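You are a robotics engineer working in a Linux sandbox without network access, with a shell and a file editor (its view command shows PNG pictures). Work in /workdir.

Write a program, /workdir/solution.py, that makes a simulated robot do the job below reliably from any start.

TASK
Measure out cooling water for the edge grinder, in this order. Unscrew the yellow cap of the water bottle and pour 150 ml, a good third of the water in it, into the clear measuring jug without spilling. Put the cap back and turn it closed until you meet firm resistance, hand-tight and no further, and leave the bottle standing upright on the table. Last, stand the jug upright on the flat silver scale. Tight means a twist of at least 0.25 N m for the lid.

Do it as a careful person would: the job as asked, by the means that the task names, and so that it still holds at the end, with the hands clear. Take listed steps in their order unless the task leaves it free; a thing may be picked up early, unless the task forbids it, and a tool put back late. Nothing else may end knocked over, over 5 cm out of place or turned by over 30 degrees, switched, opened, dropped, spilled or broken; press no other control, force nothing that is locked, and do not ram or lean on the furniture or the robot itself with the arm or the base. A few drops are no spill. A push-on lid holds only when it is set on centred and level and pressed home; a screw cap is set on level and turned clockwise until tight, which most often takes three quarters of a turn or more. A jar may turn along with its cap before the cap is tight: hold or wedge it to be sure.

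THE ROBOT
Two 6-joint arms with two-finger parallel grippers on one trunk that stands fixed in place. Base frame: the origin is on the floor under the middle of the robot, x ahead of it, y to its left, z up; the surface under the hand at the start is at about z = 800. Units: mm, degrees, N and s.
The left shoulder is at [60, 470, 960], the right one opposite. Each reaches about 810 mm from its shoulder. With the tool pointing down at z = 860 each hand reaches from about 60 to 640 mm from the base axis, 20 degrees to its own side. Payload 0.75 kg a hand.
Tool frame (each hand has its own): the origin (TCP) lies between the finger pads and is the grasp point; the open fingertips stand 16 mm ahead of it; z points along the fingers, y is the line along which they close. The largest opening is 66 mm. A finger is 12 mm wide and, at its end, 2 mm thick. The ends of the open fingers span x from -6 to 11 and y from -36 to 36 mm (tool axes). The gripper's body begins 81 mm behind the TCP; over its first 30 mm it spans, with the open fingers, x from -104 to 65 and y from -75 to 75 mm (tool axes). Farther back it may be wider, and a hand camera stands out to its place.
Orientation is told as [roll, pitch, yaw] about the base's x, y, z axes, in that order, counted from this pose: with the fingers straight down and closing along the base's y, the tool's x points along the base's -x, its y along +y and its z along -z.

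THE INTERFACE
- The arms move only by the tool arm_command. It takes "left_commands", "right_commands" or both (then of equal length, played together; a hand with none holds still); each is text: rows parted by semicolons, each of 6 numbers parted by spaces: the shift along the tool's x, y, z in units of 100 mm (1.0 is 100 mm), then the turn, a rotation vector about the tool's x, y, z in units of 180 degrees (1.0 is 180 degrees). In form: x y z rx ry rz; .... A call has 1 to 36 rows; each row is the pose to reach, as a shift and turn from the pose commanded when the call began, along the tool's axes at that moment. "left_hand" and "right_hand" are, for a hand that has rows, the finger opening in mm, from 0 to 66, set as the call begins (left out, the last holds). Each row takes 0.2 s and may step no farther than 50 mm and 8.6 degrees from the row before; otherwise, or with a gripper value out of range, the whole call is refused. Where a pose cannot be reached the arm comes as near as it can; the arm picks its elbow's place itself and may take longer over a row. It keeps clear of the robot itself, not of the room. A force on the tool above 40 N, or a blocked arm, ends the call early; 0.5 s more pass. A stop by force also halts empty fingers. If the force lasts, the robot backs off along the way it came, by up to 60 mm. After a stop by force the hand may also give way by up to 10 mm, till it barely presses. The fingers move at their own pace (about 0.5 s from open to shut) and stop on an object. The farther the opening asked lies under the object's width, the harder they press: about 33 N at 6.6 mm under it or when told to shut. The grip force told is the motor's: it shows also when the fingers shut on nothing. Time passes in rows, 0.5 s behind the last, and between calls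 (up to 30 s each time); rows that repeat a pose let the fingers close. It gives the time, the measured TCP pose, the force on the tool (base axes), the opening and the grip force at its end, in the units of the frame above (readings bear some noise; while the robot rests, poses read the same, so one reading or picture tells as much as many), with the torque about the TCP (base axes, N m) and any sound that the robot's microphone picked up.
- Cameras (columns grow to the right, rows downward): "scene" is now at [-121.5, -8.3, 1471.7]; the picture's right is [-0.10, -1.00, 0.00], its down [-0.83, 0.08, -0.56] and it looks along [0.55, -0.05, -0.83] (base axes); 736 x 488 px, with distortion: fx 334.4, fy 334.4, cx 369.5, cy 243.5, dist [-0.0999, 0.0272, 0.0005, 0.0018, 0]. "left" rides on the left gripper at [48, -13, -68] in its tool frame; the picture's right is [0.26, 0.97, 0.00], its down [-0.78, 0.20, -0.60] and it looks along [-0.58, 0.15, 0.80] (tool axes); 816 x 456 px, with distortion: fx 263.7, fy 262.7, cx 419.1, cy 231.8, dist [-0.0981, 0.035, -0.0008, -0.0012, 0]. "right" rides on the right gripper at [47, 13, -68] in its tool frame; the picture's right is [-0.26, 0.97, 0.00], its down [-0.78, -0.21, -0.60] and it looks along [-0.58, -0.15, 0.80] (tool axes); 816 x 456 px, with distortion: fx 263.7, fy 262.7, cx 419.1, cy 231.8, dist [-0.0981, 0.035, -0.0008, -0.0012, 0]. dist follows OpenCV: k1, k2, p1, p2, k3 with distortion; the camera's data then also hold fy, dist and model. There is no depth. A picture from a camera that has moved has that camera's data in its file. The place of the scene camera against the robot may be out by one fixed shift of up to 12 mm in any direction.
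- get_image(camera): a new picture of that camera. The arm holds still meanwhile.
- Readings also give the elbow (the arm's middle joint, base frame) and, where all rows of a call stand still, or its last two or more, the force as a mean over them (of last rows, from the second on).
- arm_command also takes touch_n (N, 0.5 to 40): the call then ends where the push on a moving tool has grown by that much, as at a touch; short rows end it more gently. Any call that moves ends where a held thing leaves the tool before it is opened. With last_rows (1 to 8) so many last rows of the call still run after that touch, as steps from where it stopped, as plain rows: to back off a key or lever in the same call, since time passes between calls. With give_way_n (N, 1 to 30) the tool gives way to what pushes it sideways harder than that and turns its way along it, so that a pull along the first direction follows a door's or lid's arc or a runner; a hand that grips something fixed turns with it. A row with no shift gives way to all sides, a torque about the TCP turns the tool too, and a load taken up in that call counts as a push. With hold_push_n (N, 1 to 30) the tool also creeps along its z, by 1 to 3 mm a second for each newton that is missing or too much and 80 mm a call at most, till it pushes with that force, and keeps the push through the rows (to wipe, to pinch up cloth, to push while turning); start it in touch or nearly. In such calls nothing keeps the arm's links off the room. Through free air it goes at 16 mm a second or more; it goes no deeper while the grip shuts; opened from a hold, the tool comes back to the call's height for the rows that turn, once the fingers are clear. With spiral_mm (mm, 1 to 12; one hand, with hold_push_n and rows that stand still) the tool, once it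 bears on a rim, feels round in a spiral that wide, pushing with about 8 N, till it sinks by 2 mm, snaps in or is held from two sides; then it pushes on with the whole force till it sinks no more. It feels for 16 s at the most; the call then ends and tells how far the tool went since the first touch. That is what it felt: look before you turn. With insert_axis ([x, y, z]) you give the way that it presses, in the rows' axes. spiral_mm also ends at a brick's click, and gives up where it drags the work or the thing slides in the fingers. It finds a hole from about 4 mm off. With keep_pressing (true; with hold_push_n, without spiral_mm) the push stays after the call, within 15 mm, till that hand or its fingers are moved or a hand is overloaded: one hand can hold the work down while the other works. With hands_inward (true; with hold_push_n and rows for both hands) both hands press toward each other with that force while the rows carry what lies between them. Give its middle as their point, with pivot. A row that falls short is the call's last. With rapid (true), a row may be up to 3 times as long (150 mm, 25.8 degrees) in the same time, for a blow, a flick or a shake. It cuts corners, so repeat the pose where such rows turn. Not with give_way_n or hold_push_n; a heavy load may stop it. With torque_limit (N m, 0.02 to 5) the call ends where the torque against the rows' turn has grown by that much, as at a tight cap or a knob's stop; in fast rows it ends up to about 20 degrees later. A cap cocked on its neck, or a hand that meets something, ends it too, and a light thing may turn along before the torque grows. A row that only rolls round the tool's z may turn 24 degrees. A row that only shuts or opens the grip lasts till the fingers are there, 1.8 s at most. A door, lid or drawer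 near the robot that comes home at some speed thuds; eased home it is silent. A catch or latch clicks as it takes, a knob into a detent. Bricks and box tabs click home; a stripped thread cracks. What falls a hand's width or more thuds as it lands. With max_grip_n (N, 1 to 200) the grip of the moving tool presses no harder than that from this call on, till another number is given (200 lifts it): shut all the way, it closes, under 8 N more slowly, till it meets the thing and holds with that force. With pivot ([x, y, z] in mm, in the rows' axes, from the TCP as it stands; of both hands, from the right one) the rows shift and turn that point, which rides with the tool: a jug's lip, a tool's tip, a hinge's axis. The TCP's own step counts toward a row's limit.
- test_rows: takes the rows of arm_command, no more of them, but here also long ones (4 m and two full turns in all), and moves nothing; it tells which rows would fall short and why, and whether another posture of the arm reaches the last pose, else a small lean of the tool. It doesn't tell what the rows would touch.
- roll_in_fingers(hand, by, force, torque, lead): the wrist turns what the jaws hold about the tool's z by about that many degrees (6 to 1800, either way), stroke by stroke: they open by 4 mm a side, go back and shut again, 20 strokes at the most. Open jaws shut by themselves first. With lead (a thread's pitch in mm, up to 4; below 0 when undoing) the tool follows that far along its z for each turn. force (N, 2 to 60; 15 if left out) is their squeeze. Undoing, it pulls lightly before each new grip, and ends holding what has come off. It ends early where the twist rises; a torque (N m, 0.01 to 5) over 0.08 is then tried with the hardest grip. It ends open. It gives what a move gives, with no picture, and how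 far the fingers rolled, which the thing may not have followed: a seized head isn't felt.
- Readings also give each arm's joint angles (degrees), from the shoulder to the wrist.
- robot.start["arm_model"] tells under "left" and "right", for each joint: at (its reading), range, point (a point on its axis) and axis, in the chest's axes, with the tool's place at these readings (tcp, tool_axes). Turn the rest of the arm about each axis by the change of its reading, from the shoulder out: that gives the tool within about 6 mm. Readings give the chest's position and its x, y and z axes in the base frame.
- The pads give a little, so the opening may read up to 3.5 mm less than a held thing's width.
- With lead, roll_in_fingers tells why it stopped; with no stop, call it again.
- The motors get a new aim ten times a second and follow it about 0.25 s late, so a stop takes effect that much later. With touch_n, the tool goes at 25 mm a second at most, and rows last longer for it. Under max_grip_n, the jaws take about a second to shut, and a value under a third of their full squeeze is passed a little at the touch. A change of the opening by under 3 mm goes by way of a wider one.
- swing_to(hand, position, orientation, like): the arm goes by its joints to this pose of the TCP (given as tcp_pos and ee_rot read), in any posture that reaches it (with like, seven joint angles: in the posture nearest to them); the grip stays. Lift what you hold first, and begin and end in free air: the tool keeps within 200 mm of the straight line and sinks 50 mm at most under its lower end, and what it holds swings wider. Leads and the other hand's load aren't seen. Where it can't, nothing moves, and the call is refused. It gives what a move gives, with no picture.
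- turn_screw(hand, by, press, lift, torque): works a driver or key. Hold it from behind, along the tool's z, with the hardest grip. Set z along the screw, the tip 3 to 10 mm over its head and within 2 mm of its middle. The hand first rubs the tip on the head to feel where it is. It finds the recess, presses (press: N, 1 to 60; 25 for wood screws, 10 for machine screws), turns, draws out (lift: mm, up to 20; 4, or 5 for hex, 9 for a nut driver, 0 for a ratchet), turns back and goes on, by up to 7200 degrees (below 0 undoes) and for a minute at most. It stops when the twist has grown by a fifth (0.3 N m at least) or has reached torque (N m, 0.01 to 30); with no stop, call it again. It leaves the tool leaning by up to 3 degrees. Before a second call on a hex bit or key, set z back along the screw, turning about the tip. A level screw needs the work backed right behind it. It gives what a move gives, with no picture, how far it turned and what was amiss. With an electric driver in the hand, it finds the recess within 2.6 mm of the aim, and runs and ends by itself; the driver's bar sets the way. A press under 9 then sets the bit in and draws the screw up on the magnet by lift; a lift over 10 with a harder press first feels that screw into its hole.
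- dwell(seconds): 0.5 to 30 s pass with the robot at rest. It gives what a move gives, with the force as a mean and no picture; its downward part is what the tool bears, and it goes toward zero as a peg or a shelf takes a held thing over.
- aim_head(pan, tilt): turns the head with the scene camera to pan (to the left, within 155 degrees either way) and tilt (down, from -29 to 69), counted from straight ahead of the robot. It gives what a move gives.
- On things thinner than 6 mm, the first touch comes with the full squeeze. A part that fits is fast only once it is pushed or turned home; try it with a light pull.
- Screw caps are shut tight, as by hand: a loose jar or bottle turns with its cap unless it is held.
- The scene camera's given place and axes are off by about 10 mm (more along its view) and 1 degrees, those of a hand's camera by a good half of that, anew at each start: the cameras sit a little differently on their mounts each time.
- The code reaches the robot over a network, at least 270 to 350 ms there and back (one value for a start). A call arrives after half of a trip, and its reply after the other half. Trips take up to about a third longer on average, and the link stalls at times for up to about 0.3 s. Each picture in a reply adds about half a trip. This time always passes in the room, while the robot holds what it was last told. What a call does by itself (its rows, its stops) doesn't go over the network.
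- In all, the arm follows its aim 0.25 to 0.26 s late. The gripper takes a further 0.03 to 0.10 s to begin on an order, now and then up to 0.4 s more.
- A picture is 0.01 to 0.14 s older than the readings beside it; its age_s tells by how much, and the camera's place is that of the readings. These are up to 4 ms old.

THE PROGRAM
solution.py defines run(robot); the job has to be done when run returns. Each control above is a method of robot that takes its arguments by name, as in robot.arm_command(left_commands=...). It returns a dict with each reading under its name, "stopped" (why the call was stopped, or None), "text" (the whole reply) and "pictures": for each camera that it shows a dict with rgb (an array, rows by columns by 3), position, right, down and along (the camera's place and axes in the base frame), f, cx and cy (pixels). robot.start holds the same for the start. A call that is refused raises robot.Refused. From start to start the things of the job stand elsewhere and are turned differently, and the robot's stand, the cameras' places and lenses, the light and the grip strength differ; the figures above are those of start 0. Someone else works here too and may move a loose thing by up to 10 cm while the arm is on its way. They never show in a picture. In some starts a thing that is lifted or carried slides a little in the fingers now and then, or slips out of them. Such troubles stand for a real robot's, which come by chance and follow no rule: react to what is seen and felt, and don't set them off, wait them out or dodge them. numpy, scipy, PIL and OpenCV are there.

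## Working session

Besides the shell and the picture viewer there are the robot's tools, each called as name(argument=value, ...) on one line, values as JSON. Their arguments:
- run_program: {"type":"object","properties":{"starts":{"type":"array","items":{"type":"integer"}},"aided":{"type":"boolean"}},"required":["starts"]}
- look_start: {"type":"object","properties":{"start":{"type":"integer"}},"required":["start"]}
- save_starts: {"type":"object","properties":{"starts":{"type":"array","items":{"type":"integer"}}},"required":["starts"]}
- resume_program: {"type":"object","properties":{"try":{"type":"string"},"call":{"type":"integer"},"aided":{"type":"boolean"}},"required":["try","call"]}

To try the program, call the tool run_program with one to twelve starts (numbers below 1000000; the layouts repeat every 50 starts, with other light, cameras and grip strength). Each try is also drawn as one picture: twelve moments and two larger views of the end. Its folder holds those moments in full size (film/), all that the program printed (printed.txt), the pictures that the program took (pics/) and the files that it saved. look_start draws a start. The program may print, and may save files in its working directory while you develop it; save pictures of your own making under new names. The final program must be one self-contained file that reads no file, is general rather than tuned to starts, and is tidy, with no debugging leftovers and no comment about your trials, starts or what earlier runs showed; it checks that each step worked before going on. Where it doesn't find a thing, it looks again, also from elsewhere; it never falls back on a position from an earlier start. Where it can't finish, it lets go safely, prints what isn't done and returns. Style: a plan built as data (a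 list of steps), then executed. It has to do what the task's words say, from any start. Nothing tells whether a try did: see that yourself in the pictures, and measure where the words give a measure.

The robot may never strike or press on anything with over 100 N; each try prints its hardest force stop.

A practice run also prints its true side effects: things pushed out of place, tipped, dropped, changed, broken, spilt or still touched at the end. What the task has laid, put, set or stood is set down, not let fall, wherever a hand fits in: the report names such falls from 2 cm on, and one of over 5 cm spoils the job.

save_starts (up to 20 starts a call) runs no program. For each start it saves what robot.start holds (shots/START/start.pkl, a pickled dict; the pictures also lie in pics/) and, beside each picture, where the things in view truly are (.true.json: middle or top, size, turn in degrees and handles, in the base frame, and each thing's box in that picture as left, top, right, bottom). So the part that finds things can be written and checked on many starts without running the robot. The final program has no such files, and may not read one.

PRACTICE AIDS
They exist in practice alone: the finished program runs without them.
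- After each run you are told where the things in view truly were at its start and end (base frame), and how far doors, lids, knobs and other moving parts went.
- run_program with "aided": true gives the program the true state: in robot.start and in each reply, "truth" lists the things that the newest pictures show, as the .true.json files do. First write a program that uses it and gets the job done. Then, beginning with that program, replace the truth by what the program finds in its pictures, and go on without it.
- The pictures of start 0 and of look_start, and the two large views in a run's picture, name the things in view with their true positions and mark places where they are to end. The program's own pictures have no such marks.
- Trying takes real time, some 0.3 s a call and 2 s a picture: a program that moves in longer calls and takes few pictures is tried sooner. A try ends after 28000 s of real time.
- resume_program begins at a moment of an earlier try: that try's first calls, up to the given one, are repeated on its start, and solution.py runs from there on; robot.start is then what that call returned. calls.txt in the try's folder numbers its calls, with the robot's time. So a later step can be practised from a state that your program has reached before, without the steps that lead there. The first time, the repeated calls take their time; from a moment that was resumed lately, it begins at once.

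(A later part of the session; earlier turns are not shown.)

View /workdir/dev/extra.png

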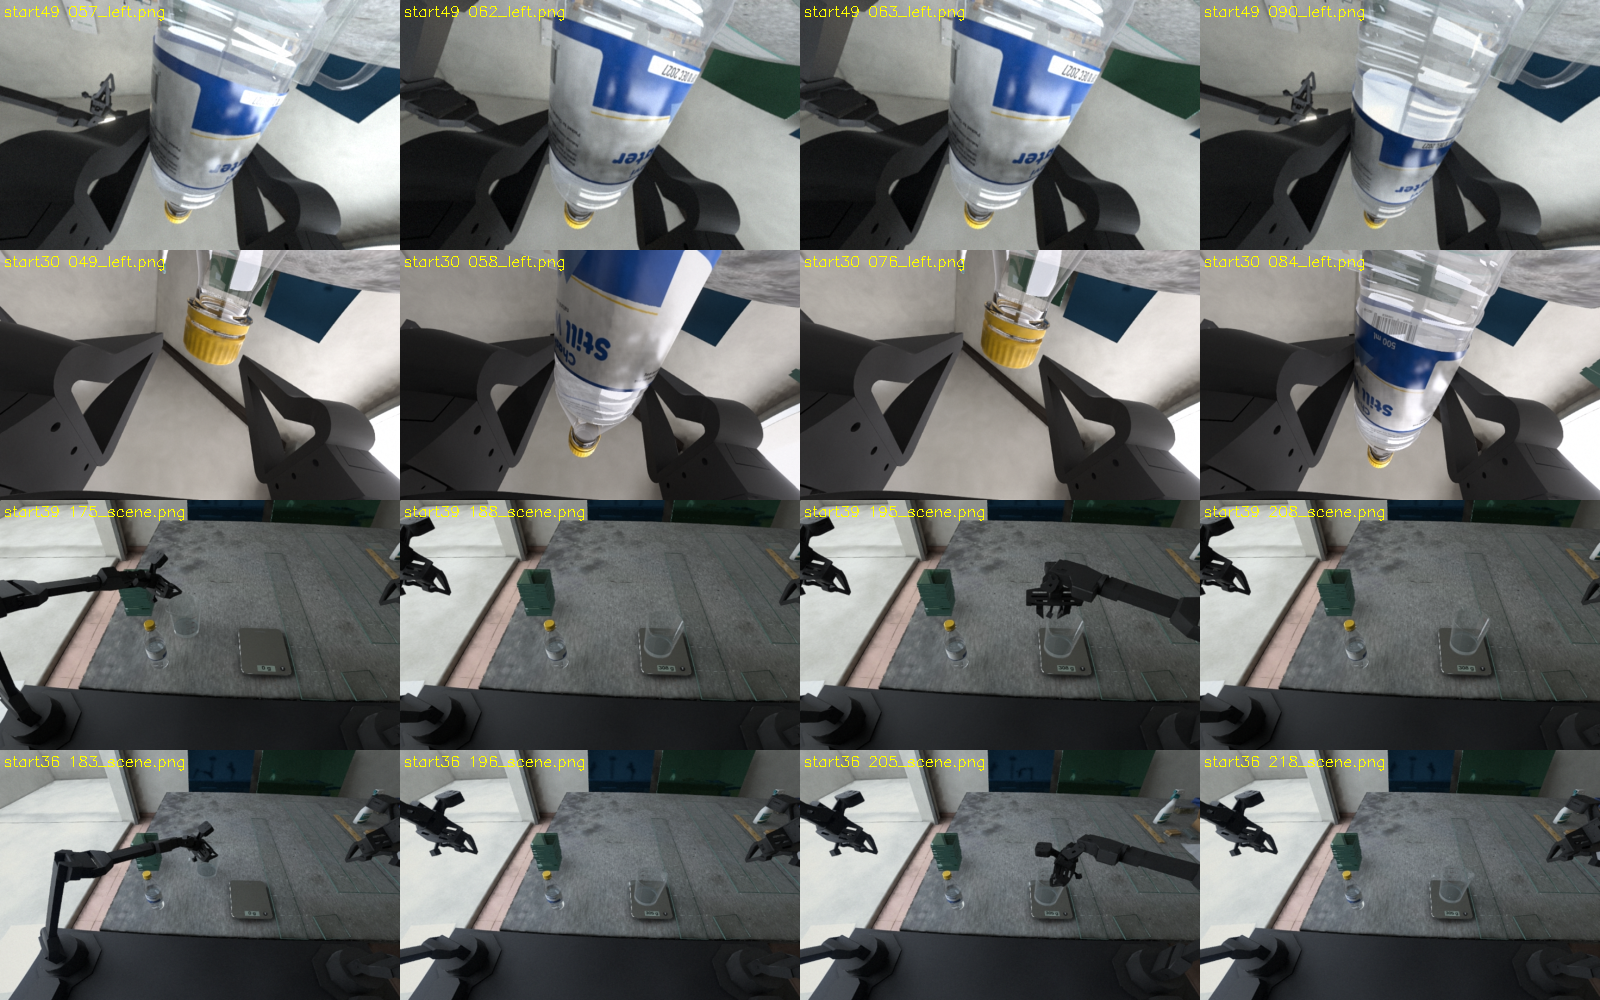

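```bash
cd /workdir && cmp solution.py runs/025_start49/solution.py && cmp solution.py runs/024_start28/solution.py && echo "tested file == final file"; python3 -m py_compile solution.py && echo compiles; grep -nE "open\(|imread|imwrite|truth|note\(|peek\(|tell\(|\.dbg|pickle|json" solution.py; grep -nE "^(import|from) |print\(" solution.py
```

```text
tested file == final file
compiles
6:import re
7:from itertools import chain, islice, product
9:import cv2
10:import numpy as np
11:from scipy.ndimage import map_coordinates
12:from scipy.optimize import least_squares
13:from scipy.spatial.distance import cdist
14:from scipy.spatial.transform import Rotation
1722:        print(f"Trouble: {trouble}.")
1732:            print("Not done: " + "; ".join(name for name, _ in PLAN[number:]) + ".")
```

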